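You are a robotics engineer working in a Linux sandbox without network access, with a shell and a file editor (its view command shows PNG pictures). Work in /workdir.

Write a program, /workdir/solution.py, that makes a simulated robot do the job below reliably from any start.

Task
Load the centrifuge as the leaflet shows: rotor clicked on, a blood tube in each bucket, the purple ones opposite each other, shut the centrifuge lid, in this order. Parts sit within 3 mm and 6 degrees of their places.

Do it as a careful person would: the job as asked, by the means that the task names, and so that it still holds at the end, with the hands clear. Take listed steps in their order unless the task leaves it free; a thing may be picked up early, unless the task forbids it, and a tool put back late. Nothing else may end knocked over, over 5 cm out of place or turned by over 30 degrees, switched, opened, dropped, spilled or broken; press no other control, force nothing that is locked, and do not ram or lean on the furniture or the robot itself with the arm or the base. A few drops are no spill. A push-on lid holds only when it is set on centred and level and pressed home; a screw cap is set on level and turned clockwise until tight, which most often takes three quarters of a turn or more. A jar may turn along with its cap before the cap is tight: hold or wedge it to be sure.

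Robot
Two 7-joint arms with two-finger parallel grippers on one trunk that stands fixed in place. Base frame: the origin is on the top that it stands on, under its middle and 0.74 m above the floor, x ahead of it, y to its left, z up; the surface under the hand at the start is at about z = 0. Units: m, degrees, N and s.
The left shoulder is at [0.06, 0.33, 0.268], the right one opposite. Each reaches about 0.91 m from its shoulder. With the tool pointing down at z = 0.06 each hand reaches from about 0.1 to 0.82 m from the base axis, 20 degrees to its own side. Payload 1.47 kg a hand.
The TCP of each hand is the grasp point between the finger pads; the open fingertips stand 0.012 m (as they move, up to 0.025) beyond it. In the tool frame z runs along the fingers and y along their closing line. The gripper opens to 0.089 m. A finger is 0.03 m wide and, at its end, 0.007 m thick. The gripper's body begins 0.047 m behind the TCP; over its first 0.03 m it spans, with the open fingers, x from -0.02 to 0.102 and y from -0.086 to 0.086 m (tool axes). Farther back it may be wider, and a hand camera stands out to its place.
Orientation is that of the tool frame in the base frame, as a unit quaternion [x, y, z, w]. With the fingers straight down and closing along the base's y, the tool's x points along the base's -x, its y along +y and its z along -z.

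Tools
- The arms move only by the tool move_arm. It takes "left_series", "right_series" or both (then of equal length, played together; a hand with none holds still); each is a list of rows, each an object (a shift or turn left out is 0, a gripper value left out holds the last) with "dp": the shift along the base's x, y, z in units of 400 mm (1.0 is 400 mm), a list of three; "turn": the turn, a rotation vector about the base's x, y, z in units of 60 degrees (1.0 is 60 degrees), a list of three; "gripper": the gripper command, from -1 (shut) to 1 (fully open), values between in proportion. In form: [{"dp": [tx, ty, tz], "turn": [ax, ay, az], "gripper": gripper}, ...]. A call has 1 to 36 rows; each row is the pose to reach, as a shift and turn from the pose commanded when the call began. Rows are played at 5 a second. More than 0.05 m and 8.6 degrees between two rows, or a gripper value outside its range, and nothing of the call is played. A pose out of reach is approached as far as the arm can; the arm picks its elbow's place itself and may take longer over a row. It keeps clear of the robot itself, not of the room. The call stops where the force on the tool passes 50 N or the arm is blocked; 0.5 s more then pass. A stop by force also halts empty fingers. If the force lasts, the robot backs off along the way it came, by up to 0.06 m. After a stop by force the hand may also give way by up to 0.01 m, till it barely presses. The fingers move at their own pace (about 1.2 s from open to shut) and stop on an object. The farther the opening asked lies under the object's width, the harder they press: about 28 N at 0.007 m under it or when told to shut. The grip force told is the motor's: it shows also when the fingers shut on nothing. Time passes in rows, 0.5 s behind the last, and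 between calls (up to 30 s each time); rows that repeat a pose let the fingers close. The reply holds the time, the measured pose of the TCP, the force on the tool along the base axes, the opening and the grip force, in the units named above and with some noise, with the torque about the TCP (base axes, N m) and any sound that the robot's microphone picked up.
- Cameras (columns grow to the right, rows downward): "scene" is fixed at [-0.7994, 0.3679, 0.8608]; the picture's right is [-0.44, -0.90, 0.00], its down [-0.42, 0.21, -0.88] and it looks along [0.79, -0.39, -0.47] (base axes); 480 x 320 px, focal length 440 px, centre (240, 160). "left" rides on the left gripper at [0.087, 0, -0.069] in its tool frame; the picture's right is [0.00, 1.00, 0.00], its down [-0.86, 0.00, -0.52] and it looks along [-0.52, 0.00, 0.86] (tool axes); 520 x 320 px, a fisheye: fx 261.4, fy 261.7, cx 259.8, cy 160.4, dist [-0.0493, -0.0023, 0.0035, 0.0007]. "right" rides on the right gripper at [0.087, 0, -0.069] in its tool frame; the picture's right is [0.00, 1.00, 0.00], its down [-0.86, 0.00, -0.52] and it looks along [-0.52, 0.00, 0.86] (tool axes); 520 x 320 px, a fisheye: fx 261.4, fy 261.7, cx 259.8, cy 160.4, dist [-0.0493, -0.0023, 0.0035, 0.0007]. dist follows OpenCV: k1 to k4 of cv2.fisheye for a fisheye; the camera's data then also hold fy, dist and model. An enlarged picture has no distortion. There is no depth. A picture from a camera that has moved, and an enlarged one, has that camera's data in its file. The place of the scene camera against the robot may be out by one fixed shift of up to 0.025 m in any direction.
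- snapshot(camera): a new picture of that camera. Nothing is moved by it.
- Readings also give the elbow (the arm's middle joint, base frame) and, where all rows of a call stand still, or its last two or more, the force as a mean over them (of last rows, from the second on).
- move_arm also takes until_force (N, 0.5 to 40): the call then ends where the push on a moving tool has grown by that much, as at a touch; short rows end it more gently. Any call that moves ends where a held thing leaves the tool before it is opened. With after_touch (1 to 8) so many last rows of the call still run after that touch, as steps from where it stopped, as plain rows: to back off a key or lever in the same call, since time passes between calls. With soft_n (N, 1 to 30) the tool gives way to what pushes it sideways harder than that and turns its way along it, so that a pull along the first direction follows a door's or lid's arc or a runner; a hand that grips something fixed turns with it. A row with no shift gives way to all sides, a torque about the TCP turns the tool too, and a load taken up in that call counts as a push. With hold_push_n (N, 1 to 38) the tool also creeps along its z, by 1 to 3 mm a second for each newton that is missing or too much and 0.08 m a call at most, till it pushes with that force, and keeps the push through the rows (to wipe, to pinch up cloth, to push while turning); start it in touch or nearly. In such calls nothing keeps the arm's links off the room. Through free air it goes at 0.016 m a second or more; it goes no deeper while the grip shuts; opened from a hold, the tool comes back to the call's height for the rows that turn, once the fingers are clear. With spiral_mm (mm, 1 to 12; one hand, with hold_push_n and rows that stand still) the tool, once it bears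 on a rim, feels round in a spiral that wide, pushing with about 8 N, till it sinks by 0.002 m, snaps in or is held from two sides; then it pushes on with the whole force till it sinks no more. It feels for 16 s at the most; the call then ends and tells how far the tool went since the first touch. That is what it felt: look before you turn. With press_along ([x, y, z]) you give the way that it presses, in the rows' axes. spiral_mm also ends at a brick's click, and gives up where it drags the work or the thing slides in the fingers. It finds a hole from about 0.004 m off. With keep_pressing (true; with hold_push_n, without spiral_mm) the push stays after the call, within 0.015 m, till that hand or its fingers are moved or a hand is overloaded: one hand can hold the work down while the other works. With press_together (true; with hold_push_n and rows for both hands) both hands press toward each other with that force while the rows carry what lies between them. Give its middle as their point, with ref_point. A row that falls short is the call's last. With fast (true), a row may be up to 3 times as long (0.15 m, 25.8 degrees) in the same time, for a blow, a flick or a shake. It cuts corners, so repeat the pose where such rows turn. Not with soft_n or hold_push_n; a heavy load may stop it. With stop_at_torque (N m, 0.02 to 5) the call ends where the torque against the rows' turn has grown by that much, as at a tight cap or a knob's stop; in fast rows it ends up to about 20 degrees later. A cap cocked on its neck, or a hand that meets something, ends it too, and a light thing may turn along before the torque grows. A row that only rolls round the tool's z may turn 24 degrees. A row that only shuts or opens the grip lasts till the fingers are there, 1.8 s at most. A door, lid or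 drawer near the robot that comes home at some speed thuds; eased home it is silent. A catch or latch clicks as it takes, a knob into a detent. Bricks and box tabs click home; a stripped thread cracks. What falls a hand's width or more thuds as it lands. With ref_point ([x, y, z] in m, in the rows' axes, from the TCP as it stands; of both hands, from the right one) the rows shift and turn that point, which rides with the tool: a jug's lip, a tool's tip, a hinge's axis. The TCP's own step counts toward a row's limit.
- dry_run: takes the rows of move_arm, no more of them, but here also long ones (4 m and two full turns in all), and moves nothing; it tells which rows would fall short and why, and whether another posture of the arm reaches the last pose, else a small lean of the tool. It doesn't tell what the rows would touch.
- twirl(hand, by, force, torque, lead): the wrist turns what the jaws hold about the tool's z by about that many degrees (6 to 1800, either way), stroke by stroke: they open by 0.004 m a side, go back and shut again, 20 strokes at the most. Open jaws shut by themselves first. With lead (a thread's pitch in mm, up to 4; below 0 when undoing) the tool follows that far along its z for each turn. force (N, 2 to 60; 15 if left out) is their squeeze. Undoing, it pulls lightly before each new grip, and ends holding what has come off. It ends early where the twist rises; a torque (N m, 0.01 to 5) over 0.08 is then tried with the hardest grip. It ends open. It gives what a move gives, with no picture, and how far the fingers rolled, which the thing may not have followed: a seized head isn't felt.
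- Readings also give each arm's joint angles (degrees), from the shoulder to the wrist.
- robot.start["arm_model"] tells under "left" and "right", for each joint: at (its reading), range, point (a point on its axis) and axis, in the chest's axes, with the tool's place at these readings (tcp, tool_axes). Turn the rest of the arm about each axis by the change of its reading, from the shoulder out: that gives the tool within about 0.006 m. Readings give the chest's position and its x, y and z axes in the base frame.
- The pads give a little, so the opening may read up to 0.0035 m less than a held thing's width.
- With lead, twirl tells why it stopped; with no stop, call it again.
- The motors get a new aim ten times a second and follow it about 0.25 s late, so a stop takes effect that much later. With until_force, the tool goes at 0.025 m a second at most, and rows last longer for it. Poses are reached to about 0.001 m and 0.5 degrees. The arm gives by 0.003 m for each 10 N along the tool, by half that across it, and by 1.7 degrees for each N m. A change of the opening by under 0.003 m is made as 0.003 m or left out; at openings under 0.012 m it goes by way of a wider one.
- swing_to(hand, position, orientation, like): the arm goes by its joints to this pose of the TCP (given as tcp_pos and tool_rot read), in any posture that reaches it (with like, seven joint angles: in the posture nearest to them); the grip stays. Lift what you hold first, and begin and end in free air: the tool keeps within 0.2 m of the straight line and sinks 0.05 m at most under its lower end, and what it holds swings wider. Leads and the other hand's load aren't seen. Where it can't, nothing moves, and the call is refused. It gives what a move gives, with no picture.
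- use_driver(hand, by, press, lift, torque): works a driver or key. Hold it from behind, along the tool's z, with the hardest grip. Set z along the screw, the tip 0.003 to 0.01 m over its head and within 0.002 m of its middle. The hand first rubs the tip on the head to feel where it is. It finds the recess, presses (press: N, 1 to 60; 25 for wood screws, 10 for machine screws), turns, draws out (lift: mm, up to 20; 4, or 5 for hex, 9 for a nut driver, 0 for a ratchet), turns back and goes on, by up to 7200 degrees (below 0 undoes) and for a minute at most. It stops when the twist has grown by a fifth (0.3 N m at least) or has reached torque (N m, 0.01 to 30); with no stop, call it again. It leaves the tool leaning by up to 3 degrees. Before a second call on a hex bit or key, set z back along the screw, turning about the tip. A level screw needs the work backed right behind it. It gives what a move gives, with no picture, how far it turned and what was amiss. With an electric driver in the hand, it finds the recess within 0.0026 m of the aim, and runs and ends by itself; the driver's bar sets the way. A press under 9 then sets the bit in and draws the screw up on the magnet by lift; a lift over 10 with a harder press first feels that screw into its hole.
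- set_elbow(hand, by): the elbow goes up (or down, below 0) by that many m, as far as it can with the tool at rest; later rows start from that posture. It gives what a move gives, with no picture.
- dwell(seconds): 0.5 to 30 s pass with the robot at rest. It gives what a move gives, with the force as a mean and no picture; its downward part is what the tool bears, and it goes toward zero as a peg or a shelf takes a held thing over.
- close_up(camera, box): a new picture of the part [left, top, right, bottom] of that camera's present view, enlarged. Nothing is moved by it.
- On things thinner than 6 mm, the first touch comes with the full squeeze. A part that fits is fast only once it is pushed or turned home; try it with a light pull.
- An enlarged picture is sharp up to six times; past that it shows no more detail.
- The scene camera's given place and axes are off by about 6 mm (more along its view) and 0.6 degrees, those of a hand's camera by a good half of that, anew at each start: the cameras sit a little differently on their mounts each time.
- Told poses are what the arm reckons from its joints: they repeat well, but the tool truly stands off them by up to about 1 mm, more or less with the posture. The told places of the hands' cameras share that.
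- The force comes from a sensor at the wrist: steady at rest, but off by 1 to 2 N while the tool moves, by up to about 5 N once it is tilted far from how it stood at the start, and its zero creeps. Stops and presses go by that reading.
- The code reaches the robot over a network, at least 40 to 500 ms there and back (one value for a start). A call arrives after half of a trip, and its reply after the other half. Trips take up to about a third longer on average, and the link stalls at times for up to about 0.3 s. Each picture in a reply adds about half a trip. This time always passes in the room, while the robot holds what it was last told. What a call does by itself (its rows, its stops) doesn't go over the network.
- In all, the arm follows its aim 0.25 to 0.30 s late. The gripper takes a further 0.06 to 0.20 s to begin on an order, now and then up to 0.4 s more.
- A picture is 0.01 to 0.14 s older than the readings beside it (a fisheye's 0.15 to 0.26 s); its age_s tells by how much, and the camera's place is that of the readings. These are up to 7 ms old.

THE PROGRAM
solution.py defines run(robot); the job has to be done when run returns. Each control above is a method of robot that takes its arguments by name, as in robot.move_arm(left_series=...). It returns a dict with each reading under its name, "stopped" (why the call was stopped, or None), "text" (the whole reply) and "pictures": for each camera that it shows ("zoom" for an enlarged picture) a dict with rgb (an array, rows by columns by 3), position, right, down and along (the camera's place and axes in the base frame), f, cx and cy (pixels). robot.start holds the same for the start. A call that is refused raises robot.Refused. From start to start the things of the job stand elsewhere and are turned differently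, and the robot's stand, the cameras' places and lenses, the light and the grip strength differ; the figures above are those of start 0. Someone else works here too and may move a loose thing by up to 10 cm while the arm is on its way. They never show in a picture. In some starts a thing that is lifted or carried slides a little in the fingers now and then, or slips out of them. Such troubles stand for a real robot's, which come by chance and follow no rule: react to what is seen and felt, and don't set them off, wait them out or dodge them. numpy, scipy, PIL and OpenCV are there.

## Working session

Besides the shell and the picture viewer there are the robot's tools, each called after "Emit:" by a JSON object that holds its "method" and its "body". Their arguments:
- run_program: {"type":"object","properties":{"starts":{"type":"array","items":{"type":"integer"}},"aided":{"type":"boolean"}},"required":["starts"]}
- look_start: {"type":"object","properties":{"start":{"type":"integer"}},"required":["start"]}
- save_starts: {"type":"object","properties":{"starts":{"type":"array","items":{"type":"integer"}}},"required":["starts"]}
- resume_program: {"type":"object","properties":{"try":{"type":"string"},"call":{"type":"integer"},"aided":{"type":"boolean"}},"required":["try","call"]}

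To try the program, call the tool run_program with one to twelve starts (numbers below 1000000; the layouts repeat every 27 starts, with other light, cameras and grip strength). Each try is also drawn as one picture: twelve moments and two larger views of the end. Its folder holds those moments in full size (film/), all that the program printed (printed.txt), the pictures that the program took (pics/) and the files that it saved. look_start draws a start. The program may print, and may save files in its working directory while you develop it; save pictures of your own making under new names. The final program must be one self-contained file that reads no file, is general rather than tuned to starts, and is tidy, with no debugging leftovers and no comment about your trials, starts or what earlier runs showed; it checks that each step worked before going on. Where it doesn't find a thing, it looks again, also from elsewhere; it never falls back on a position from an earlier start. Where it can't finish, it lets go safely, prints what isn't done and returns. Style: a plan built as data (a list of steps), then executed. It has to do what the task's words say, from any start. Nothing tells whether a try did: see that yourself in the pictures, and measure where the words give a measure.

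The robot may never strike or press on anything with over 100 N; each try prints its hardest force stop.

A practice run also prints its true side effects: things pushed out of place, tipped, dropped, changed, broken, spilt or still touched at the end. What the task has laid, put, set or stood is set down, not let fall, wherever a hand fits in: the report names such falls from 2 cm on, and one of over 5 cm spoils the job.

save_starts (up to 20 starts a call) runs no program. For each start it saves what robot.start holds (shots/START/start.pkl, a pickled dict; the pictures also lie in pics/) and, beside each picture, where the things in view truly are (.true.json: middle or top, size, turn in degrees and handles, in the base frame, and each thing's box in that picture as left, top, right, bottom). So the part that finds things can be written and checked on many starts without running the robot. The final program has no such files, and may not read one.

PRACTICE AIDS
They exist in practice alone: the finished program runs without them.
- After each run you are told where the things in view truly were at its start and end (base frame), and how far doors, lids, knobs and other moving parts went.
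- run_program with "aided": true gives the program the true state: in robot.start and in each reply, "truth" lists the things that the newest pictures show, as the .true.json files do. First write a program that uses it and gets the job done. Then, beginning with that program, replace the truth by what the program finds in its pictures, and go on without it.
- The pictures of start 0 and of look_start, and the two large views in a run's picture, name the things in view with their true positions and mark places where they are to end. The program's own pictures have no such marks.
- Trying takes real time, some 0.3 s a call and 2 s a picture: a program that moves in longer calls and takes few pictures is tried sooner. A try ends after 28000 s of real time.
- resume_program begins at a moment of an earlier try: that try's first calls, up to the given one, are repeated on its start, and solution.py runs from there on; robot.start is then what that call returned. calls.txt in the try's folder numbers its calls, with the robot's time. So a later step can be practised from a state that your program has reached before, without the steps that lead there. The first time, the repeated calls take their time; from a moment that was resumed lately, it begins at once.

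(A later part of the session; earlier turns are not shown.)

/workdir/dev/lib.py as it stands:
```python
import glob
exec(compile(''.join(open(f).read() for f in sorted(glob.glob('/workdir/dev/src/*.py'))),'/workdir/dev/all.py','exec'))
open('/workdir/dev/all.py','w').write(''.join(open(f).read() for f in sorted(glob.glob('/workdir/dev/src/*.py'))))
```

```bash
cd /workdir/dev; cat src/3_see.py
```

```text
# ---------------------------------------------------------------- pictures
STILL = np.zeros(3)
ON_THE_LEVEL = ((X, STILL, 0.01), (Y, STILL, 0.01))
PITCHES = (0, -5, 5, -10, 10, -16, 16, -24, 24, -34, 34, -45, 45)


class View:
    """A picture of a hand's camera, with that camera's corrections for mount and colour."""

    def __init__(self, picture, fix=np.zeros(6), white=np.ones(3)):
        self.picture, self.white, self.channels = picture, white, {}
        told_axes = np.column_stack([picture[k] for k in ("right", "down", "along")])
        self.place = picture["position"] + told_axes @ fix[:3]
        self.axes = told_axes @ Rotation.from_rotvec(fix[3:]).as_matrix()
        self.tool_turn = Rotation.from_matrix(told_axes @ CAMERA_AXES.T).as_matrix()
        self.tool_place = picture["position"] - self.tool_turn @ CAMERA_PLACE
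        self.focal = np.array([picture["f"], picture.get("fy", picture["f"])])
        self.centre = np.array([picture["cx"], picture["cy"]])
        self.bend = picture["dist"] if picture.get("model") == "fisheye" else None
        self.size = np.array(picture["rgb"].shape[1::-1])

    def stretch(self, angle):
        return 1 + sum(k * angle ** (2 * i + 2) for i, k in enumerate(self.bend))

    def project(self, points):
        local = (points - self.place) @ self.axes
        if self.bend is None:
            return self.centre + self.focal * local[..., :2] / np.maximum(local[..., 2:], 1e-4)
        off = np.linalg.norm(local[..., :2], axis=-1, keepdims=True) + 1e-12
        angle = np.minimum(np.arctan2(off, local[..., 2:]), 1.6)
        return self.centre + self.focal * local[..., :2] / off * angle * self.stretch(angle)

    def on_level(self, pixels, z):
        """Where the pixels' rays meet the height z; far away for rays that do not sink."""
        flat = (pixels - self.centre) / self.focal
        if self.bend is not None:
            angle = bent = np.linalg.norm(flat, axis=-1, keepdims=True) + 1e-12
            for _ in range(6):
                angle = bent / self.stretch(angle)
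            flat = flat / bent * np.tan(np.minimum(angle, 1.5))
        rays = np.concatenate([flat, np.ones_like(flat[..., :1])], -1) @ self.axes.T
        return self.place + rays * (z - self.place[2]) / np.minimum(rays[..., 2:], -1e-3)

    def shows(self, pixels):
        inside = ((pixels > 2) & (pixels < self.size - 2)).all(-1)
        if self.bend is not None:
            inside &= np.linalg.norm((pixels - self.centre) / self.focal, axis=-1) < 0.95
        return inside

    def pixel_size(self, point):
        """The length that one pixel covers at this point."""
        local = (point - self.place) @ self.axes
        return (local[2] if self.bend is None else np.linalg.norm(local)) / self.focal[0]

    @cached_property
    def colours(self):
        return cv2.GaussianBlur(self.picture["rgb"].astype(np.float32), (0, 0), 0.7) / self.white

    def channel(self, tint):
        """An image that is high where the picture has this tint."""
        if tint not in self.channels:
            r, g, b = np.moveaxis(self.colours, -1, 0)
            make = {"light": lambda: np.log(r + g + b + 30), "dark": lambda: -np.log(r + g + b + 30),
                    "red": lambda: np.clip((r - g - np.maximum(0.6 * (g - b), b - g)) / (0.4 * r + 8), 0, 1),
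                    "purple": lambda: np.clip((np.minimum(r, b) - g) / (0.2 * np.minimum(r, b) + 5), 0, 1),
                    "blue": lambda: np.clip((b - np.maximum(1.25 * r, g)) / (0.35 * b + 8), 0, 1)}
            self.channels[tint] = make[tint]().astype(np.float32)
        return self.channels[tint]

    def sample(self, tint, pixels):
        where = [pixels[..., 1] - 0.5, pixels[..., 0] - 0.5]
        return ndimage.map_coordinates(self.channel(tint), where, order=1, mode="nearest")

    def value(self, tint, points):
        return self.sample(tint, self.project(points))

    def find_edges(self, tint, points, normals, reach, either_way=False):
        """Where the tint falls off most along each normal: pixels, and which ones are real edges."""
        pixels = self.project(points)
        steps = np.arange(-reach - 1, reach + 1.01, 0.5)
        values = self.sample(tint, pixels[:, None] + steps[:, None] * normals[:, None])
        if tint in ("dark", "light"):
            sign = 1 if tint == "light" else -1
            linear = np.exp(sign * values)
            values = sign * linear / linear.mean(1, keepdims=True)
        fall = values[:, :-4] - values[:, 4:]
        fall = np.abs(fall) if either_way else fall
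        best, rows = fall.argmax(1), np.arange(len(pixels))
        inner = np.clip(best, 1, fall.shape[1] - 2)
        before, peak, after = (fall[rows, inner + k] for k in (-1, 0, 1))
        between = np.clip(0.5 * (before - after) / np.minimum(before - 2 * peak + after, -1e-6), -1, 1)
        found = pixels + (steps[inner + 2] + 0.5 * between)[:, None] * normals
        return found, (best == inner) & (peak > 0.05) & self.shows(pixels)


def circle_marks(view, centre, radius, axes=np.eye(3), count=48):
    """Points on a circle, and its outward normals in the picture."""
    out = compass(np.arange(count) * 360.0 / count) @ axes.T
    points = centre + radius * out
    pixels = view.project(points)
    along = np.roll(pixels, -1, 0) - np.roll(pixels, 1, 0)
    normals = unit(along[:, ::-1] * [1, -1])
    outward = ((view.project(points + 1e-4 * out) - pixels) * normals).sum(1)
    return points, normals * np.sign(outward)[:, None]


def outline_marks(view, part):
    """Points on the outline of a part as this view sees it, and the outward normals there."""
    ring = compass(np.arange(0, 360, 7.5)) @ part.axes.T
    pieces = []
    for piece in part.kind.outline:
        points = np.vstack([part.at(depth) + radius * ring for depth, radius in piece])
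        pixels = view.project(points)
        order = cv2.convexHull(pixels.astype(np.float32), returnPoints=False)[:, 0]
        points, pixels = points[order], pixels[order]
        sides = np.roll(pixels, -1, 0) - pixels
        normals = unit(sides[:, ::-1] * [1, -1])
        normals *= np.sign(((pixels - pixels.mean(0)) * normals).sum(1))[:, None]
        pieces.append((points, pixels, normals, np.linalg.norm(sides, axis=1)))
    spacing = max(1.5, 0.001 / view.pixel_size(part.top))
    marks, outward = [], []
    for piece in pieces:
        points, _, normals, lengths = piece
        ends = np.cumsum(lengths)
        run = np.arange(0, ends[-1], spacing)
        side = np.searchsorted(ends, run, "right")
        share = ((ends[side] - run) / lengths[side])[:, None]
        spots = share * points[side] + (1 - share) * np.roll(points, -1, 0)[side]
        free = np.ones(len(spots), bool)
        for _, corners, walls, _ in (other for other in pieces if other is not piece):
            beyond = view.project(spots) @ walls.T - (corners * walls).sum(1)
            free &= beyond.max(1) > spacing
        marks.append(spots[free])
        outward.append(normals[side][free])
    return np.vstack(marks), np.vstack(outward)


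def ring_marks(view, rotor):
    """The far half of each ring's outer edge, and the near half of the edge of its hole."""
    marks, outward = [], []
    for centre in ring_centres(rotor):
        for radius, sink, far in ((RING_OUTER, 0.0, True), (RING_INNER, 0.002, False)):
            middle = centre - sink * rotor.axes[:, 2]
            points, normals = circle_marks(view, middle, radius, rotor.axes, 24)
            facing = unit(points - middle) @ unit(middle - view.place)
            keep = facing > -0.08 if far else facing < 0.08
            marks.append(points[keep])
            outward.append(normals[keep])
    return np.vstack(marks), np.vstack(outward)


def mouth_marks(view, bucket):
    return circle_marks(view, bucket.top, MOUTH_RADIUS, bucket.axes)


def collar_marks(view, bucket):
    """The far half of the edge of a bucket's top."""
    points, normals = circle_marks(view, bucket.top, BUCKET.width / 2, bucket.axes)
    keep = unit(points - bucket.top) @ unit(bucket.top - view.place) > -0.05
    return points[keep], normals[keep]


def glass_marks(view, tube):
    """The two long edges of a tube's glass."""
    axis = np.linspace(tube.at(0.022), tube.at(0.075), 24)
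    out = np.vstack([side * unit(np.cross(axis - view.place, tube.axes[:, 2])) for side in (-1, 1)])
    points = np.tile(axis, (2, 1)) + tube.kind.girth / 2 * out
    return points, unit(view.project(points + 1e-3 * out) - view.project(points))


def edges_of(kind):
    """What marks the edges of a part, each with the tint that falls off there."""
    more = {ROTOR: [(ring_marks, "light")], BUCKET: [(mouth_marks, "dark")]}
    return [(outline_marks, kind.tint)] + more.get(kind, [])


def behind_fingers(view, gap, points):
    """Which points the fingers hide or border on in this view."""
    hidden = np.zeros(len(points), bool)
    for side in (-1, 1):
        corners = np.array([(x, side * (gap / 2 + y), z) for x in (-0.016, 0.016)
                            for y in (-0.0012, 0.012) for z in (-0.035, fingertip(gap) + 0.001)])
        hull = cv2.convexHull(view.project(view.tool_place + corners @ view.tool_turn.T).astype(np.float32))
        hidden |= [cv2.pointPolygonTest(hull, tuple(map(float, p)), False) > 0 for p in view.project(points)]
    return hidden


def fit_part(view, part, freedoms, gap, edges, reaches=(0.004, 0.002, 0.0012, 0.0008)):
    """Move a part until its edges lie on the picture's. Gives the part and the share that fits.

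    Each freedom is (shift, turn, spread): a way the part may move, about its top, and how far.
    """
    shifts = np.array([f[0] * f[2] for f in freedoms])
    turns = np.array([f[1] * f[2] for f in freedoms])
    scale = view.pixel_size(part.top)

    def moved(amounts):
        turn = Rotation.from_rotvec(np.radians(amounts @ turns)).as_matrix()
        return replace(part, top=part.top + amounts @ shifts, axes=turn @ part.axes)

    amounts, share = np.zeros(len(freedoms)), 0.0
    for reach in reaches:
        now, batches, wanted = moved(amounts), [], 0
        for marks, tint in edges:
            points, normals = marks(view, now)
            pixels, real = view.find_edges(tint, points, normals, max(2.0, reach / scale), tint == "light")
            seen = ~behind_fingers(view, gap, points)
            wanted += seen.sum()
            batches.append([a[real & seen] for a in ((points - now.top) @ now.axes, normals, pixels)])
        local, normals, pixels = (np.vstack(b) for b in zip(*batches))
        if len(local) < 12:
            return part, 0.0
        noise = max(0.0002, 0.3 * scale, reach / 6)

        def misses(trial):
            there = moved(trial)
            off = ((view.project(there.top + local @ there.axes.T) - pixels) * normals).sum(1)
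            return np.r_[off * scale / noise, 2 * trial]

        result = least_squares(misses, amounts, loss="cauchy", max_nfev=15)
        amounts = result.x
        share = (np.abs(result.fun[:len(local)]) * noise < max(0.0005, scale)).sum() / wanted
    return moved(amounts), float(share)


def best_fit(fits):
    return max(fits, key=lambda fit: fit[1], default=(None, 0.0))


def fit_bucket(view, bucket, reach, gap):
    """The fit of an upright bucket within reach of this one, found by its black mouth."""
    steps = np.arange(-reach, reach + 1e-6, 0.0015)
    tops, ring = bucket.top + np.array(list(product(steps, steps, [0.0]))), compass(np.arange(0, 360, 20.0))
    core, funnel, face, beyond = (view.value("light", tops[:, None] + radius * ring)
                                  for radius in (0.003, 0.007, 0.0113, 0.016))
    rises = np.minimum(face - core, 0.6) + np.minimum(face - funnel, 0.4) + np.clip(beyond - face, -0.2, 0.2)
    scores = rises.mean(1) - 2 * face.std(1)
    if scores.max() < 0.4:
        return bucket, 0.0
    darkest = np.where(scores >= 0.4, scores - 0.6 * face.mean(1), -np.inf).argmax()
    edges = [(collar_marks, "dark"), (mouth_marks, "dark")]
    return fit_part(view, replace(bucket, top=tops[darkest]), ON_THE_LEVEL, gap, edges, (0.002, 0.0012, 0.0008))


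def settle_height(view, bucket, gap):
    """The bucket on the bench or in its rack, whichever fits the picture better."""
    tries = [replace(bucket, top=view.on_level(view.project(bucket.top), z)) for z in (BUCKET.rest_z, RACKED_Z)]
    return max(tries, key=lambda b: fit_part(view, b, ON_THE_LEVEL, gap, edges_of(BUCKET), (0.0012, 0.0008))[1])


def fit_upright(view, part, reach, gap):
    """The fit of an upright part of this kind and height within reach of this one."""
    kind = part.kind
    if kind is BUCKET:
        return fit_bucket(view, part, reach, gap)
    guesses = [p.top for p in spot_standing(view, kind, part.top[2]) if apart(p.top, part.top) < reach]
    away = unit(level(part.top - view.place, 0.0))
    starts = [part.top] + [top + back * away for top in guesses[:2] for back in (0, -0.005, -0.01, 0.005)]
    seen, share = best_fit(fit_part(view, replace(part, top=top), ON_THE_LEVEL, gap, edges_of(kind)[:1])
                           for top in starts)
    if kind is ROTOR and share > 0.3:
        seen, share = fit_part(view, turn_rotor(view, seen), [*ON_THE_LEVEL, (STILL, UP, 10)], gap, edges_of(kind))
    return seen, share * (apart(seen.top, part.top) < reach)


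def fit_lying(view, part, gap):
    """The fit of a lying part near this one. A bucket is tried with its foot at either end."""
    kind, middle = part.kind, part.kind.tinted_length / 2
    headings = heading(-part.axes[:, 2]) + np.array([0] if kind in TUBES else [0, 180])
    starts = [lying(kind, middle + shift * kind.width, part.at(middle), toward)
              for toward in headings for shift in (0, -0.27, 0.27)]
    edges = [(outline_marks, kind.tint)] + [(glass_marks, "light")] * (kind in TUBES)
    return best_fit(fit_part(view, start, [*ON_THE_LEVEL, (STILL, UP, 15)], gap, edges) for start in starts)


def fit_fallen(view, guess, reach, gap, supports):
    """The fit of a part that shows within reach of the guess, however it lies or stands.

    supports(place) gives the heights on which something may rest at a place.
    """
    kind, middle, fits = guess.kind, guess.kind.tinted_length / 2, []
    sight = unit(guess.at(middle) - view.place)

    def likely(parts, support):
        return [p for p in parts if support in supports(p.at(kind.length / 2))
                and np.linalg.norm(np.cross(p.at(middle) - view.place, sight)) < reach][:3]

    for support in (0.0, BUCKET_RACK_Z, TUBE_RACK_Z):
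        fits += [fit_lying(view, part, gap) for part in likely(spot_lying(view, kind, support), support)]
        if kind is BUCKET or not support:
            standing = likely(spot_standing(view, kind, kind.rest_z + support), support)
            fits += [fit_part(view, part, ON_THE_LEVEL, gap, edges_of(kind), (0.0012, 0.0008))
                     for part, share in (fit_upright(view, p, 0.015, gap) for p in standing) if share > 0.5]
    return best_fit(fits)


def fit_held(view, held, gap, wary):
    """The fit of a part in the fingers. It may have slid; that it has tipped takes more proof unless wary."""
    kind, across = held.kind, view.tool_turn[:, 1]
    pads = held.at(kind.grip_depth - PAD_BACK)

    def fit(slide, pitch=None):
        turn = about(across, pitch or 0.0)
        start = held.carried(pads - turn @ (pads + slide * held.axes[:, 2]), turn)
        freedoms = [(across, STILL, 0.0004), (start.axes[:, 2], STILL, 0.005)]
        if pitch is not None:
            freedoms += [(STILL, across, 4), (STILL, np.cross(across, start.axes[:, 2]), 3)]
        return fit_part(view, start, freedoms, gap, edges_of(kind))

    straight = best_fit(fit(slide) for slide in (0.0, 0.005, -0.005, 0.01))
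    if kind in TUBES or (straight[1] > 0.75 and not wary):
        return straight
    tipped = best_fit(fit(slide, pitch) for slide in (0.0, 0.006) for pitch in PITCHES)
    return tipped if tipped[1] > straight[1] + (0.0 if wary else 0.14) else straight


def turn_rotor(view, rotor):
    """The rotor turned about its axis to where its rings show best."""
    def sharpness(trial):
        points, normals = ring_marks(view, trial)
        pixels, step = view.project(points), normals * max(1.5, 0.001 / view.pixel_size(rotor.top))
        jump = np.abs(view.sample("light", pixels + step) - view.sample("light", pixels - step))
        return np.minimum(jump, 0.3)[view.shows(pixels)].sum()

    return max((replace(rotor, axes=rotor.axes @ about(UP, a)) for a in np.arange(-30, 30, 1.5)),
               key=sharpness)


def contrast(view, tint, inner, outer):
    """How far the tint at the inner points stands above that at the outer ones, place by place."""
    pixels = view.project(np.stack(inner + outer, 1))
    values = view.sample(tint, pixels)
    inside, outside = np.sort(values[:, :len(inner)], 1), np.sort(values[:, len(inner):], 1)
    above = 0.5 * (inside[:, 0] + inside.mean(1) - outside[:, -2] - outside.mean(1))
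    return np.where((inside[:, 1] - outside[:, -2] > 0.4 * above) & view.shows(pixels).all(1), above, 0)


def blur_margin(view, points):
    return np.maximum(0.004, 2.5 * np.linalg.norm(points - view.place, axis=1) / view.focal[0])[:, None]


def standing_scores(view, kind, tops):
    """How much a part of this kind standing with its top at each place stands out."""
    radius, depth = kind.width / 2, kind.tinted_length
    away = unit((tops - view.place) * [1, 1, 0])
    across, clear = np.cross(UP, away), radius + blur_margin(view, tops)
    inner = [tops - share * depth * UP for share in (0.0, 0.25, 0.5, 0.8)]
    inner += [tops + 0.6 * radius * d for d in (away, across, -across)]
    outer = [tops + clear * (np.cos(a) * away + np.sin(a) * across) for a in np.radians([-90, -45, 0, 45, 90])]
    low = tops - 0.7 * depth * UP
    outer += [low + (clear + 0.002) * across, low - (clear + 0.002) * across]
    if kind in (BUCKET, ROTOR):
        outer.append(tops - depth * UP - (clear + 0.004) * away)
    return contrast(view, kind.tint, inner, outer)


def lying_scores(view, kind, middles, toward):
    """How much a part lying this way stands out, with the middle of its tinted length at each place."""
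    radius, half = kind.width / 2, kind.tinted_length / 2
    along, rays, clear = compass(toward), unit(middles - view.place), blur_margin(view, middles)
    across = unit(np.cross(rays, along))
    end = half + clear + radius * np.tan(np.arcsin(np.abs(rays @ along)))[:, None]
    inner, outer = ([middles + s * half * along + side * aside * across for s in (-0.7, 0, 0.7) for side in (-1, 1)]
                    for aside in (0.5 * radius, radius + clear))
    scores = contrast(view, kind.tint, inner, outer + [middles - end * along, middles + end * along])
    if kind is BUCKET:
        return scores
    glass = middles + np.linspace(0.014, 0.068, 12)[:, None, None] * along
    inside = np.array([view.value("light", glass + aside * across) for aside in (-0.004, 0, 0.004)])
    left, right = (view.value("light", glass + side * (0.0065 + clear) * across) for side in (-1, 1))
    unlike = np.maximum(inside - np.maximum(left, right), np.minimum(left, right) - inside)
    return np.tanh(2 * scores) * (0.3 + np.tanh(5 * np.maximum(unlike, 0)).mean((0, 1)))


def tinted_places(view, kind, z, spacing):
    """Places at this height that the picture shows in the tint of this kind."""
    image = view.channel(kind.tint)
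    floor = np.median(image) + 0.25 if kind is BUCKET else 0.2
    pixels = np.argwhere(image > floor)[:, ::-1] + 0.5
    places = view.on_level(pixels[view.shows(pixels)], z)
    places = places[np.linalg.norm(places - view.place, axis=1) < 0.8]
    return places[np.unique(np.round(places[:, :2] / spacing), axis=0, return_index=True)[1]]


def peaks(places, scores, spacing):
    """The numbers of the places that score well and better than those around them, best first."""
    found, scores = [], scores.copy()
    while len(found) < 20 and len(scores) and scores.max() > 0.3:
        found.append(scores.argmax())
        scores[np.linalg.norm(places - places[found[-1]], axis=1) < spacing] = 0
    return found


def spot_standing(view, kind, top_z):
    """The parts of this kind that seem to stand with their tops at this height, best first."""
    tops = tinted_places(view, kind, top_z, 0.0015)
    scores, doubts = standing_scores(view, kind, tops), 0.006 + 0.02 * np.linalg.norm(tops - view.place, axis=1)
    return [Part(kind, tops[i], np.eye(3), scores[i], doubts[i]) for i in peaks(tops, scores, 1.1 * kind.width)]


def spot_lying(view, kind, support):
    """The parts of this kind that seem to lie on a support of this height, best first."""
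    middles = tinted_places(view, kind, support + (kind.width + kind.girth) / 4, kind.width / 7)
    headings = np.arange(0.0, 180.0, 10) if kind is BUCKET else np.arange(0.0, 360.0, 5)
    scores = np.array([lying_scores(view, kind, middles, toward) for toward in headings])
    return [lying(kind, kind.tinted_length / 2, middles[i], headings[scores[:, i].argmax()], scores[:, i].max())
            for i in peaks(middles, scores.max(0), 0.5 * kind.width)]


def like_a_hole(view, bucket, bench_light):
    """From 0 to 1: how much a seeming bucket is ringed by white, as a hole in a rack is."""
    middle = view.on_level(view.project(bucket.at(0.02)), BUCKET_RACK_Z)
    ring = view.value("light", middle + 0.021 * compass(np.arange(0, 360, 30.0)))
    return float(np.clip((np.percentile(ring, 25) - bench_light) / 0.25, 0, 1))


def is_dark(view, bucket):
    """Whether the top of a seeming bucket is darker than most of the picture."""
    face = view.value("light", bucket.top + 0.0113 * compass(np.arange(0, 360, 20.0)))
    return np.median(face) < np.median(view.channel("light")) - 0.15


def spot_bowl(view):
    """The likeliest place of the bowl in a picture (white around a dark hollow), and its score."""
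    cell, pad = 0.004, 32
    xs, ys = (view.place[i] + np.arange(-0.8, 0.8, cell) for i in (0, 1))
    grid = np.stack([*np.meshgrid(xs, ys, indexing="ij"), np.full((len(xs), len(ys)), RIM_Z)], -1)
    pixels = view.project(grid)
    light = np.where(view.shows(pixels), view.sample("light", pixels), np.nan)

    def shifted(offset):
        i, j = np.round(offset[:2] / cell).astype(int) + pad
        return light[i:i + len(xs) - 2 * pad, j:j + len(ys) - 2 * pad]

    rim = np.mean([np.nan_to_num(np.clip(shifted(0.114 * d) - shifted(0.097 * d), -0.4, 0.4))
                   for d in compass(np.arange(0, 360, 10.0))], 0)
    middles = grid[pad:-pad, pad:-pad]
    white = np.mean([np.nan_to_num(shifted(0.115 * d)) for d in compass(np.arange(0, 360, 45.0))], 0)
    cone = np.clip(white - view.value("light", middles - 0.055 * UP), 0, 1)
    scores = rim / 0.4 * (0.5 + 0.5 * cone)
    best = np.unravel_index(scores.argmax(), scores.shape)
    return level(middles[best], 0.0), float(scores[best])


def housing_marks():
    """Points on the straight edges of the housing's top and their outward directions."""
    run = np.linspace(-0.08, 0.08, 17)
    marks = [((s * HOUSING_SIDE, t - 0.01, RIM_Z), (s, 0, 0)) for s in (-1, 1) for t in run]
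    marks += [((t, HOUSING_FRONT, RIM_Z), (0, -1, 0)) for t in run]
    return np.array([m[0] for m in marks]), np.array([m[1] for m in marks], float)


def spot_heading(views, spindle):
    """The turn of the centrifuge: white at its front and corners, dark at the hinge, a blue tab."""
    points, outward = housing_marks()
    hinge = np.array([(x, HINGE[1], HINGE[2]) for x in (-0.03, 0, 0.03)])
    tab = HINGE + about(X, -LID_OPEN) @ [0, -TAB_REACH, 0]

    def score(degrees):
        turn, total = about(UP, degrees), 0.0
        for view in views:
            inside, outside = (spindle + (points + d * outward) @ turn.T for d in (-0.007, 0.007))
            drop = np.clip(view.value("light", inside) - view.value("light", outside), -0.3, 0.3)
            total += (drop * view.shows(view.project(inside))).mean()
            at_hinge, at_front = (view.value("light", spindle + (hinge * [1, s, 1]) @ turn.T) for s in (1, -1))
            total += 0.3 * np.clip(at_front - at_hinge, -0.6, 0.6).mean()
            total += 0.2 * min(0.5, view.value("blue", (spindle + turn @ tab)[None])[0])
        return total

    return max(np.arange(-180.0, 180.0, 2.0), key=score)


def housing_white(views, spindle):
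    """The colour that a camera gives the white top of the housing, at unit brightness."""
    rim = spindle + RIM_Z * UP + 0.113 * compass(np.arange(0, 360, 5.0))
    colours = []
    for view in views:
        pixels = view.project(rim)
        u, v = pixels[view.shows(pixels)].astype(int).T
        colours.append(view.colours[v, u])
    colours = np.vstack(colours)
    white = np.median(colours[colours.sum(1) >= np.median(colours.sum(1))], 0)
    return white / white.mean()


def spot_lid(view, bench):
    """The lid's angle by where its blue tab shows, or None."""
    side = bench.turn[:, 0]

    def score(angle):
        def blue(reaches, asides):
            points = np.array([bench.tab(angle, r) + a * side for r in reaches for a in asides])
            return (view.value("blue", points) * view.shows(view.project(points))).mean()
        return blue((0.234, 0.243, 0.252), (-0.02, 0, 0.02)) - 0.5 * blue((0.22, 0.266), (-0.015, 0.015))

    best = max(np.arange(-3.0, LID_OPEN + 5, 0.5), key=score)
    return float(best) if score(best) > 0.15 else None


def fit_centrifuge(pictures, spindle, degrees):
    """Fit a camera's mount and the centrifuge's place to pictures of the empty bowl.

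    Gives the mount's correction, the spindle, the centrifuge's turn and the share that fits.
    """
    sides, outward = housing_marks()
    spreads = np.r_[np.full(3, 0.004), np.full(3, np.radians(0.5)), 0.05, 0.05, 20.0]
    origin = np.r_[np.zeros(6), spindle[:2], degrees]
    painted = [View(p) for p in pictures]
    amounts, share = np.zeros(9), 0.0

    def state(trial):
        values = origin + trial * spreads
        return [View(p, values[:6]) for p in pictures], np.r_[values[6:8], 0.0], about(UP, values[8])

    for reach in (0.014, 0.008, 0.004, 0.002, 0.0012, 0.0012):
        views, centre, turn = state(amounts)
        batches, wanted = [], 0
        for view, source in zip(views, painted):
            view.channels = source.channels
            groups = [circle_marks(view, centre + RIM_Z * UP, RIM_RADIUS, count=96)]
            for (z, radius), sign in zip(CONE, (1, -1)):
                points, normals = circle_marks(view, centre + z * UP, radius, count=64)
                keep = sign * unit((points - centre) * [1, 1, 0]) @ unit((centre - view.place) * [1, 1, 0]) > 0.45
                groups.append((points[keep], normals[keep]))
            points = centre + sides @ turn.T
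            normals = unit(view.project(points + 1e-3 * outward @ turn.T) - view.project(points))
            keep = ((points - view.place) * (outward @ turn.T)).sum(1) > 0.01
            groups.append((points[keep], -normals[keep]))
            points, normals = (np.vstack(g) for g in zip(*groups))
            scale = view.pixel_size(centre + RIM_Z * UP)
            pixels, real = view.find_edges("dark", points, normals, max(2.0, reach / scale))
            wanted += view.shows(view.project(points)).sum()
            batches.append((((points - centre) @ turn)[real], normals[real], pixels[real], scale))
        noise = max(0.00025, reach / 6)

        def misses(trial):
            views, centre, turn = state(trial)
            offs = [((view.project(centre + local @ turn.T) - pixels) * normals).sum(1) * scale / noise
                    for view, (local, normals, pixels, scale) in zip(views, batches)]
            return np.concatenate(offs + [2 * trial])

        result = least_squares(misses, amounts, loss="cauchy", max_nfev=15)
        amounts = result.x
        share = (np.abs(result.fun[:-9]) * noise < 0.0007).sum() / max(wanted, 1)
    values = origin + amounts * spreads
    return values[:6], np.r_[values[6:8], 0.0], float(values[8]), float(share)
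```

```bash
cd /workdir/dev; cat lg.py; for s in 27016 27004 27026 27023; do echo == $s; python3 lg.py 31:$s 2>/dev/null | grep -v waiting | grep -B9 "no free way" | cut -c1-200; done
```

```text
import sys,pickle,glob,numpy as np
from scipy.spatial.transform import Rotation as R
def load(run):
    r,_,s=str(run).partition(':');d=glob.glob(f'/workdir/runs/{int(r):03d}_start{s or "*"}')[0];return d,pickle.load(open(d+'/log.pkl','rb'))
def f(v,k=1,n=0): return '['+' '.join(f'{x*k:.{n}f}' for x in v)+']'
def show(run,a=0,b=10**9,brief=False):
    d,L=load(run)
    for e in L:
        if not a<=e[1]<=b: continue
        if e[0]=='call':
            _,n,name,kw,r,p=e
            if name in('close_up','snapshot','dry_run','dwell'):
                if not brief: print(n,name,kw.get('camera'))
                continue
            h=kw.get('hand') or ([k[:-7] for k in kw if k.endswith('_series')]+['left'])[0]
            extra=[l for l in r['text'].split('\n') if not l.startswith(('t:','left_','right_','chest','left joints','right joints','stopped in row'))]
            if brief and not(r['stopped'] or extra): continue
            s=f"{n} {r['t']:.0f}s {h[0]} {name[:5]} {f(r[h+'_tcp_pos'],1000,1)} F{f(r[h+'_ft_force'],1,1)} g{r[h+'_finger_gap']*1000:.1f}"
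            if name=='swing_to': s+=f" q{f(r[h+'_joint angles'])} dq{np.abs(np.array(r[h+'_joint angles'])-kw['like']).max():.0f}"
            else:
                rows=kw[h+'_series'];s+=f" {len(rows)}r "+(f(rows[-1]['dp'],400) if 'dp' in rows[-1] else '')+' '.join(f'{k}={v}' for k,v in kw.items() if not k.endswith('series'))
            if r['stopped']: s+=' STOP '+(r['stopped'][:18] if 'as was asked' in r['stopped'] else r['stopped'][:150])
            print(s,' | '.join(extra)[:260])
        elif e[0]=='fit_part':
            x=e[2];print('   fit',x['guess']['kind'],x['free'],f(x['seen']['top'],1000,1),'d',f(x['seen']['top']-x['guess']['top'],1000,1),f"tilt {np.degrees(np.arccos(min(1,x['seen']['axes'][:,2]@x['guess']['axes'][:,2]))):.1f} share {x['share']:.2f}")
        elif e[0]=='fit_centrifuge': print('   cal',f(e[2][0][:3],1000,1),f(e[2][0][3:],57.3,2),f(e[2][1],1000,1),round(e[2][2],2),round(e[2][3],2))
        elif e[0]=='waiting': print('   waiting',' '.join(f"{p['kind'][:2]}{f(p['top'][:2],1000)}{p['score']:.1f}" for p in e[2]))
        elif e[0]=='chosen': print('   chosen',e[2]['kind'],f(e[2]['top'][:2],1000),e[3],round(e[4],1),'lean',round(np.degrees(np.arcsin(e[5][2,0]))))
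        elif e[0]=='enter':
            if e[2] in('search','shut_lid','set_down'): print('  >',e[2])
        elif e[0]=='refused': print(e[1],'REFUSED',e[2],f(e[3].get('like',[])),e[4][:300])
        else: print('  ##',e[2][:200])
if __name__=='__main__':
    a=[x for x in sys.argv[1:] if x!='-b'];show(a[0],*map(int,a[1:]),brief='-b' in sys.argv)
== 27016
167 REFUSED swing_to [78 39 0 78 6 65 75] it found no way there; nothing moved
168 267s l swing [242.0 -280.3 240.0] F[0.1 -0.2 0.0] g40.8 q[74 35 -2 67 1 78 74] dq2 
169 REFUSED swing_to [78 39 0 78 6 65 75] it found no way there; nothing moved
170 269s l swing [222.9 -311.6 195.6] F[-0.1 -0.4 -0.1] g40.8 q[73 39 4 68 -1 71 68] dq0 
171 270s l swing [187.5 -325.0 175.8] F[0.1 -0.2 -0.5] g40.8 q[75 39 2 72 8 65 59] dq1 
172 REFUSED swing_to [78 39 0 78 6 65 75] it found no way there; nothing moved
173 273s l swing [252.7 -304.9 200.3] F[-0.1 0.0 -0.3] g40.8 q[74 35 -3 75 8 64 72] dq0 
174 274s l swing [233.1 -266.9 175.4] F[-0.2 -0.6 0.0] g40.8 q[78 35 -7 77 7 72 78] dq2 
175 REFUSED swing_to [78 39 0 78 6 65 75] it found no way there; nothing moved
  ## hang a bucket in ring 6: no free way for the left arm
--
186 303s l swing [206.6 -262.4 165.6] F[0.2 -0.2 0.1] g40.8 q[81 29 -6 89 6 61 112] dq1 
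187 304s l swing [177.8 -271.8 162.4] F[0.1 0.0 0.0] g40.8 q[82 31 -5 86 7 63 116] dq1 
188 REFUSED swing_to [78 32 0 89 6 56 120] it found no way there; nothing moved
189 306s l swing [234.8 -294.6 172.8] F[-0.2 0.1 0.3] g40.8 q[83 33 -11 84 5 57 132] dq0 
190 307s l swing [250.1 -288.0 164.3] F[-0.1 -0.1 0.1] g40.8 q[81 32 -10 87 6 54 126] dq1 
191 REFUSED swing_to [78 32 0 89 6 56 120] it found no way there; nothing moved
192 310s l swing [268.9 -294.7 189.7] F[0.7 0.7 -0.4] g40.8 q[74 30 -5 86 10 52 136] dq0 
193 311s l swing [185.3 -316.7 147.8] F[-0.3 -0.2 -0.2] g40.8 q[76 33 2 88 9 49 138] dq0 
194 REFUSED swing_to [78 32 0 89 6 56 120] it found no way there; nothing moved
  ## hang a bucket in ring 6: no free way for the left arm
--
199 325s l swing [214.4 -304.0 216.7] F[0.1 0.1 -0.1] g40.8 q[73 29 -3 83 21 60 131] dq0 
200 326s l swing [205.7 -303.1 233.7] F[0.2 -0.1 -0.1] g40.8 q[76 28 -3 82 16 61 131] dq2 
201 REFUSED swing_to [78 29 0 86 6 62 120] it found no way there; nothing moved
202 329s l swing [219.3 -265.6 198.2] F[0.2 -0.7 0.2] g40.8 q[73 26 -2 89 14 61 116] dq3 
203 329s l swing [226.8 -251.1 203.8] F[0.0 0.1 -0.2] g40.8 q[73 25 -3 89 11 63 114] dq2 
204 REFUSED swing_to [78 29 0 86 6 62 120] it found no way there; nothing moved
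205 332s l swing [180.6 -281.3 240.2] F[0.1 0.2 -0.1] g40.8 q[78 24 -2 86 7 63 122] dq2 
206 333s l swing [226.6 -249.9 226.2] F[0.1 0.4 0.2] g40.8 q[75 25 -4 85 6 69 122] dq4 
207 REFUSED swing_to [78 29 0 86 6 62 120] it found no way there; nothing moved
  ## hang a bucket in ring 6: no free way for the left arm
== 27004
163 283s l swing [173.6 96.8 540.7] F[0.0 -0.1 -0.4] g40.8 q[63 -26 1 87 0 119 127] dq1 
164 REFUSED swing_to [78 32 0 89 6 55 128] it found no way there; nothing moved
165 285s l swing [173.5 96.8 590.4] F[-0.3 0.1 0.0] g40.8 q[62 -17 2 69 0 128 127] dq1 
166 REFUSED swing_to [78 32 0 89 6 55 128] it found no way there; nothing moved
167 287s l swing [190.7 -26.6 429.3] F[0.1 -0.6 -0.4] g40.8 q[66 -15 3 99 1 96 126] dq4 
168 REFUSED swing_to [78 32 0 89 6 55 128] it found no way there; nothing moved
169 290s l swing [243.8 -72.7 318.9] F[0.1 -0.8 0.0] g40.8 q[63 3 3 97 -0 92 130] dq9 
170 291s l swing [182.3 -254.1 173.5] F[-0.3 -0.2 0.1] g40.8 q[78 28 -1 88 5 65 127] dq1 
171 REFUSED swing_to [78 32 0 89 6 55 128] it found no way there; nothing moved
  ## hang a bucket in ring 6: no free way for the left arm
--
177 310s l swing [217.0 -342.8 234.6] F[-0.4 0.3 -0.2] g40.8 q[73 34 3 73 5 59 88] dq2 
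178 311s l swing [217.6 -323.7 194.9] F[-0.6 0.0 -0.3] g40.8 q[76 38 -0 71 1 65 80] dq1 
179 REFUSED swing_to [78 38 0 78 6 66 67] it found no way there; nothing moved
180 314s l swing [230.0 -312.7 205.9] F[0.0 0.2 0.1] g40.8 q[74 37 -4 70 14 69 73] dq1 
181 315s l swing [206.4 -317.2 184.5] F[-0.2 0.0 0.0] g40.8 q[76 37 -3 74 16 65 78] dq2 
182 REFUSED swing_to [78 38 0 78 6 66 67] it found no way there; nothing moved
183 318s l swing [233.2 -357.3 244.6] F[-0.6 0.3 -0.1] g40.8 q[75 34 -2 73 9 54 82] dq0 
184 319s l swing [233.7 -340.3 216.9] F[-0.7 0.2 -0.1] g40.8 q[78 35 -2 74 -0 58 73] dq1 
185 REFUSED swing_to [78 38 0 78 6 66 67] it found no way there; nothing moved
  ## hang a bucket in ring 6: no free way for the left arm
== 27026
191 300s l swing [406.6 737.1 407.5] F[0.2 0.0 -0.4] g38.2 q[-33 15 -18 69 1 96 85] dq2 
192 303s r swing [108.4 -101.6 320.4] F[-0.5 -0.4 -0.1] g52.9 q[120 -44 -15 136 -25 100 94] dq7 
193 306s r swing [-81.5 305.2 239.4] F[-0.1 -0.3 -0.1] g52.9 q[101 38 1 61 1 80 142] dq1 
194 REFUSED swing_to [106 49 0 59 -4 79 152] it found no way there; nothing moved
195 307s r swing [-81.1 305.1 289.7] F[-0.1 -0.1 -0.2] g52.9 q[101 40 1 49 1 90 142] dq0 
196 REFUSED swing_to [106 49 0 59 -4 79 152] it found no way there; nothing moved
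197 REFUSED swing_to [106 52 0 46 -4 89 152] it found no way there; nothing moved
198 310s r swing [-89.3 296.1 325.5] F[0.1 -0.4 -0.2] g52.9 q[103 43 1 38 -0 98 142] dq1 
199 REFUSED swing_to [106 52 0 46 -4 89 152] it found no way there; nothing moved
  ## hang a bucket in ring 6: no free way for the right arm
--
229 365s r swing [75.1 110.9 491.1] F[-0.7 -0.7 0.2] g44.6 q[75 16 31 52 -22 125 112] dq1 
230 366s r swing [-101.3 196.4 285.3] F[-0.8 -0.3 -0.1] g44.6 q[84 39 53 64 -42 109 93] dq4 
231 REFUSED swing_to [90 62 57 67 -85 104 128] it found no way there; nothing moved
232 369s r swing [-70.3 290.3 294.1] F[-0.2 -0.3 -0.6] g45.4 q[82 41 53 65 -61 96 124] dq2 
233 REFUSED swing_to [90 62 57 67 -85 104 128] it found no way there; nothing moved
234 371s r swing [-70.1 290.7 344.7] F[0.1 -0.3 -0.7] g44.6 q[88 41 51 55 -60 102 124] dq2 
235 REFUSED swing_to [90 62 57 67 -85 104 128] it found no way there; nothing moved
236 373s r swing [-129.7 301.8 237.2] F[0.2 -0.5 -0.8] g44.6 q[88 51 54 58 -61 95 124] dq4 
237 REFUSED swing_to [90 62 57 67 -85 104 128] it found no way there; nothing moved
  ## hang a bucket in ring 6: no free way for the right arm
== 27023
135 222s l swing [55.8 160.3 539.9] F[0.1 0.8 1.3] g41.7 q[85 -39 2 94 2 125 129] dq7 
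136 224s l swing [136.6 -42.1 240.2] F[-0.4 0.0 -0.1] g41.7 q[76 -18 2 133 1 64 74] dq3 
137 REFUSED swing_to [78 32 0 88 7 61 75] it found no way there; nothing moved
138 226s l swing [152.9 -38.4 330.6] F[-0.1 0.0 -0.3] g41.7 q[73 -19 2 120 1 80 74] dq2 
139 REFUSED swing_to [78 32 0 88 7 61 75] it found no way there; nothing moved
140 228s l swing [207.4 -257.6 240.0] F[0.0 0.3 -0.7] g41.7 q[75 27 2 79 -0 74 76] dq2 
141 REFUSED swing_to [78 32 0 88 7 61 75] it found no way there; nothing moved
142 230s l swing [147.6 -39.7 430.9] F[-0.3 0.1 -0.7] g41.7 q[72 -16 4 100 1 96 75] dq4 
143 REFUSED swing_to [78 32 0 88 7 61 75] it found no way there; nothing moved
  ## hang a bucket in ring 5: no free way for the left arm
```

```bash
cd /workdir/dev; cat t52.py; cat mock.py | head -80; cat devlog.py | head -70
```

```text
import sys,glob
from lg import *
import collections
cnt=collections.Counter();shown=0
for d in sorted(glob.glob('/workdir/runs/02[3-9]_start*'))+sorted(glob.glob('/workdir/runs/03*_start*')):
    try: L=pickle.load(open(d+'/log.pkl','rb'))
    except Exception: continue
    for e in L:
        if e[0]=='chosen': ch=e
        if e[0]=='call' and e[2]=='dry_run' and 'fall short' in e[4]['text']:
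            cnt[d[14:]]+=1
            if cnt[d[14:]]<=(4 if '10823' in d else 1): print(d[14:],e[1],ch[3],f(ch[2]['top'],1000),e[4]['text'][:420].replace('\n',' '))
print(cnt)
"""offline planner test: perception replaced by the truth, motion by ideal kinematics"""
import sys,time; sys.path.insert(0,'/workdir/dev')
from lib import *
import vis
class Mock:
    class Refused(Exception): pass
    def __init__(s,start): s.start=start; s.swings=0; s.travel=0
def fake(job):
    def swing(h,q):
        job.robot.swings+=1; job.robot.travel+=np.degrees(np.abs(q-h.posture).max())
        p,r=h.linkage.tool(q[None]);h.place,h.turn,h.posture=p[0],r[0],q;h.aim=(p[0],r[0]);h.stopped=None;return True
    for h in job.hands: h.swing=lambda q,h=h:swing(h,q)
def put(h,q):
    p,r=h.linkage.tool(q[None]);h.place,h.turn,h.posture=p[0],r[0],q
def lean_of(R): return round(float(np.degrees(np.arcsin(R[2,0]))))
def trial(s,seed=None):
    d=vis.start(s);c,r,b=vis.cframe(s);c=c+0.012*b;T=vis.truth(s)
    job=Job(Mock(d));fake(job);B=job.bench=Bench(c,heading(r));out=[];t0=time.process_time()
    for hand in sorted(job.hands,key=lambda h:apart(h.linkage.shoulder,c)):
        P=rolls_over(hand,job.far_space(hand,job.column(job.other(hand))),c+RIM_Z*UP)
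        if P is None: out.append(hand.side[0].upper()+'-');continue
        job.approach(hand,P);put(hand,P[-1]);hand.spindle=c;out.append(hand.side[0].upper()+str(round(np.degrees(np.arccos(-hand.turn[2,2]+-1e-9)))))
    for t in T:
        k={'rotor':ROTOR,'bucket':BUCKET,'blood tube':RED}.get(t['name'])
        if k: B.waiting.append(Part(k,level(t['centre'],k.rest_z),np.eye(3),1.0))
    B.rotor_degrees=B.degrees
    def nosearch(*a): raise Trouble('unreachable '+str([p.top[:2].round(3) for p in B.waiting if p.kind is k]))
    job.search=nosearch
    for k in (ROTOR,BUCKET,RED):
        n=0
        for _ in range(10):
            if not [p for p in B.waiting if p.kind is k]: break
            try:
                w=job.choose(k,n);part=w.goal
                h=w.hand;h.gap=w.grips.gap(k);job.approach(h,w.postures);B.waiting.remove(part);h.gap=k.width
                if w.grips is USUAL: B.vacated.append(part)
                h.load=gripped(part,w.places[2],w.turns[2]);put(h,w.postures[-1])
                L=lean_of(w.turns[0]);out.append(f"{h.side[0].upper()}{w.cost:.1f}"+(f'/{L}' if L else ''))
                if w.grips is not USUAL: out.append(f"<yaw {heading(w.turns[0][:,0]):.0f} roll {np.degrees(np.arcsin(w.turns[0][2,1])):.0f} off {(w.places[2]-grip_pose(part,w.turns[2]))[:2].round(3)} lift {w.places[3,2]-w.places[2,2]:.3f} q {np.degrees(w.postures[2]).round()} room {job.room_to_take(h,part,w.grips).clearances(w.postures).min(0).round(3)}>")
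                v=job.plan_seating(h,h.load,n)
                if v: B.seated.append(v.goal);n+=1
                else: v=job.plan_standing(h,h.load);B.waiting.append(v.goal);out.append('park')
                job.approach(h,v.postures);h.load=None;put(h,v.postures[0])
            except Trouble as e:
                out.append(f'!!{e}')
                for h in job.hands: h.load=None
                if 'unreach' in str(e): break
        out.append('|')
    w=cheapest(job.plan_shutting(h) for h in job.workers)
    if np.isfinite(w.cost):
        try: job.approach(w.hand,w.postures)
        except Trouble as e: out.append(f'!!{e}')
        out.append(f'lid {w.hand.side[0]} {w.cost:.1f} {lean_of(w.turns[0])} {lean_of(w.turns[-1])}')
    else: out.append('!!lid')
    print(s,' '.join(out),'swings',job.robot.swings,round(job.robot.travel),f'cpu {time.process_time()-t0:.0f}',flush=True)
if __name__=='__main__':
    for s in (map(int,sys.argv[1:]) if sys.argv[1:] else range(27)): trial(s)


# ================================================================ development only
import pickle, time, traceback
LOG = []
class Spy:
    def __init__(s, robot):
        s.r = robot; s.start = robot.start; s.Refused = robot.Refused; s.n = 0; s.t = 0; s.truth = robot.start.get("truth")
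    def __getattr__(s, name):
        def call(**kw):
            s.n += 1
            try: r = getattr(s.r, name)(**kw)
            except s.r.Refused as e:
                LOG.append(("refused", s.n, name, kw, str(e))); raise
            s.t = r.get("t", s.t); s.truth = r.get("truth", s.truth)
            LOG.append(("call", s.n, name, kw, {k: v for k, v in r.items() if k != "pictures"}, {k: {a: b for a, b in p.items() if a != "rgb"} for k, p in r["pictures"].items()}))
            return r
        return call
def _wrap(name, describe, tag=None):
    old = globals()[name]
    def new(*a, **k):
        r = old(*a, **k); LOG.append((tag or name, SPY.n, describe(a, k, r))); return r
    globals()[name] = new
def _p(p): return dict(kind=p.kind.name, top=p.top.copy(), axes=p.axes.copy(), score=p.score)
_wrap("fit_upright", lambda a, k, r: dict(guess=_p(a[1]), seen=_p(r[0]), share=r[1], free="up", gap=a[3], tool=(a[0].tool_place, a[0].tool_turn), white=a[0].white), "fit_part")
_wrap("fit_held", lambda a, k, r: dict(guess=_p(a[1]), seen=_p(r[0]), share=r[1], free="held", gap=a[2], tool=(a[0].tool_place, a[0].tool_turn), white=a[0].white), "fit_part")
_wrap("fit_fallen", lambda a, k, r: dict(guess=_p(a[1]), seen=_p(r[0] or a[1]), share=r[1], free="fallen", gap=a[3], tool=(a[0].tool_place, a[0].tool_turn), white=a[0].white), "fit_part")
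_wrap("fit_centrifuge", lambda a, k, r: r)
def _method(name):
    old = getattr(Job, name)
    def new(self, *a, **k):
        LOG.append(("enter", SPY.n, name, [x.side if isinstance(x, Hand) else x.name if isinstance(x, Kind) else x if isinstance(x, int) else None for x in a]))
        r = old(self, *a, **k)
        if name == "survey": LOG.append(("waiting", SPY.n, [_p(p) for p in self.bench.waiting]))
        if name == "choose": LOG.append(("chosen", SPY.n, _p(r.goal), r.hand.side, r.cost, r.turns[0]))
        return r
    setattr(Job, name, new)
for _n in "hunt survey search choose examine grasp lower sink let_go examine_load click_on check_seat look_again shut_lid ease_lid press_lid make_way set_down".split():
    if hasattr(Job, _n): _method(_n)
_run, _print = run, print
def print(*a):
    LOG.append(("print", SPY.n, " ".join(map(str, a)))); _print(f"[{SPY.n} {SPY.t:.0f}s]", *a)
def run(robot):
    global SPY
    SPY = Spy(robot); t = time.time()
    try: _run(SPY)
    except Exception: print(" ".join(l.strip() for l in traceback.format_exc().split("\n") if "~" not in l and "^" not in l)[-450:])
    finally:
        pickle.dump(LOG, open("log.pkl", "wb")); print(f"real {time.time()-t:.0f}s cpu {time.process_time():.0f}s")
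```

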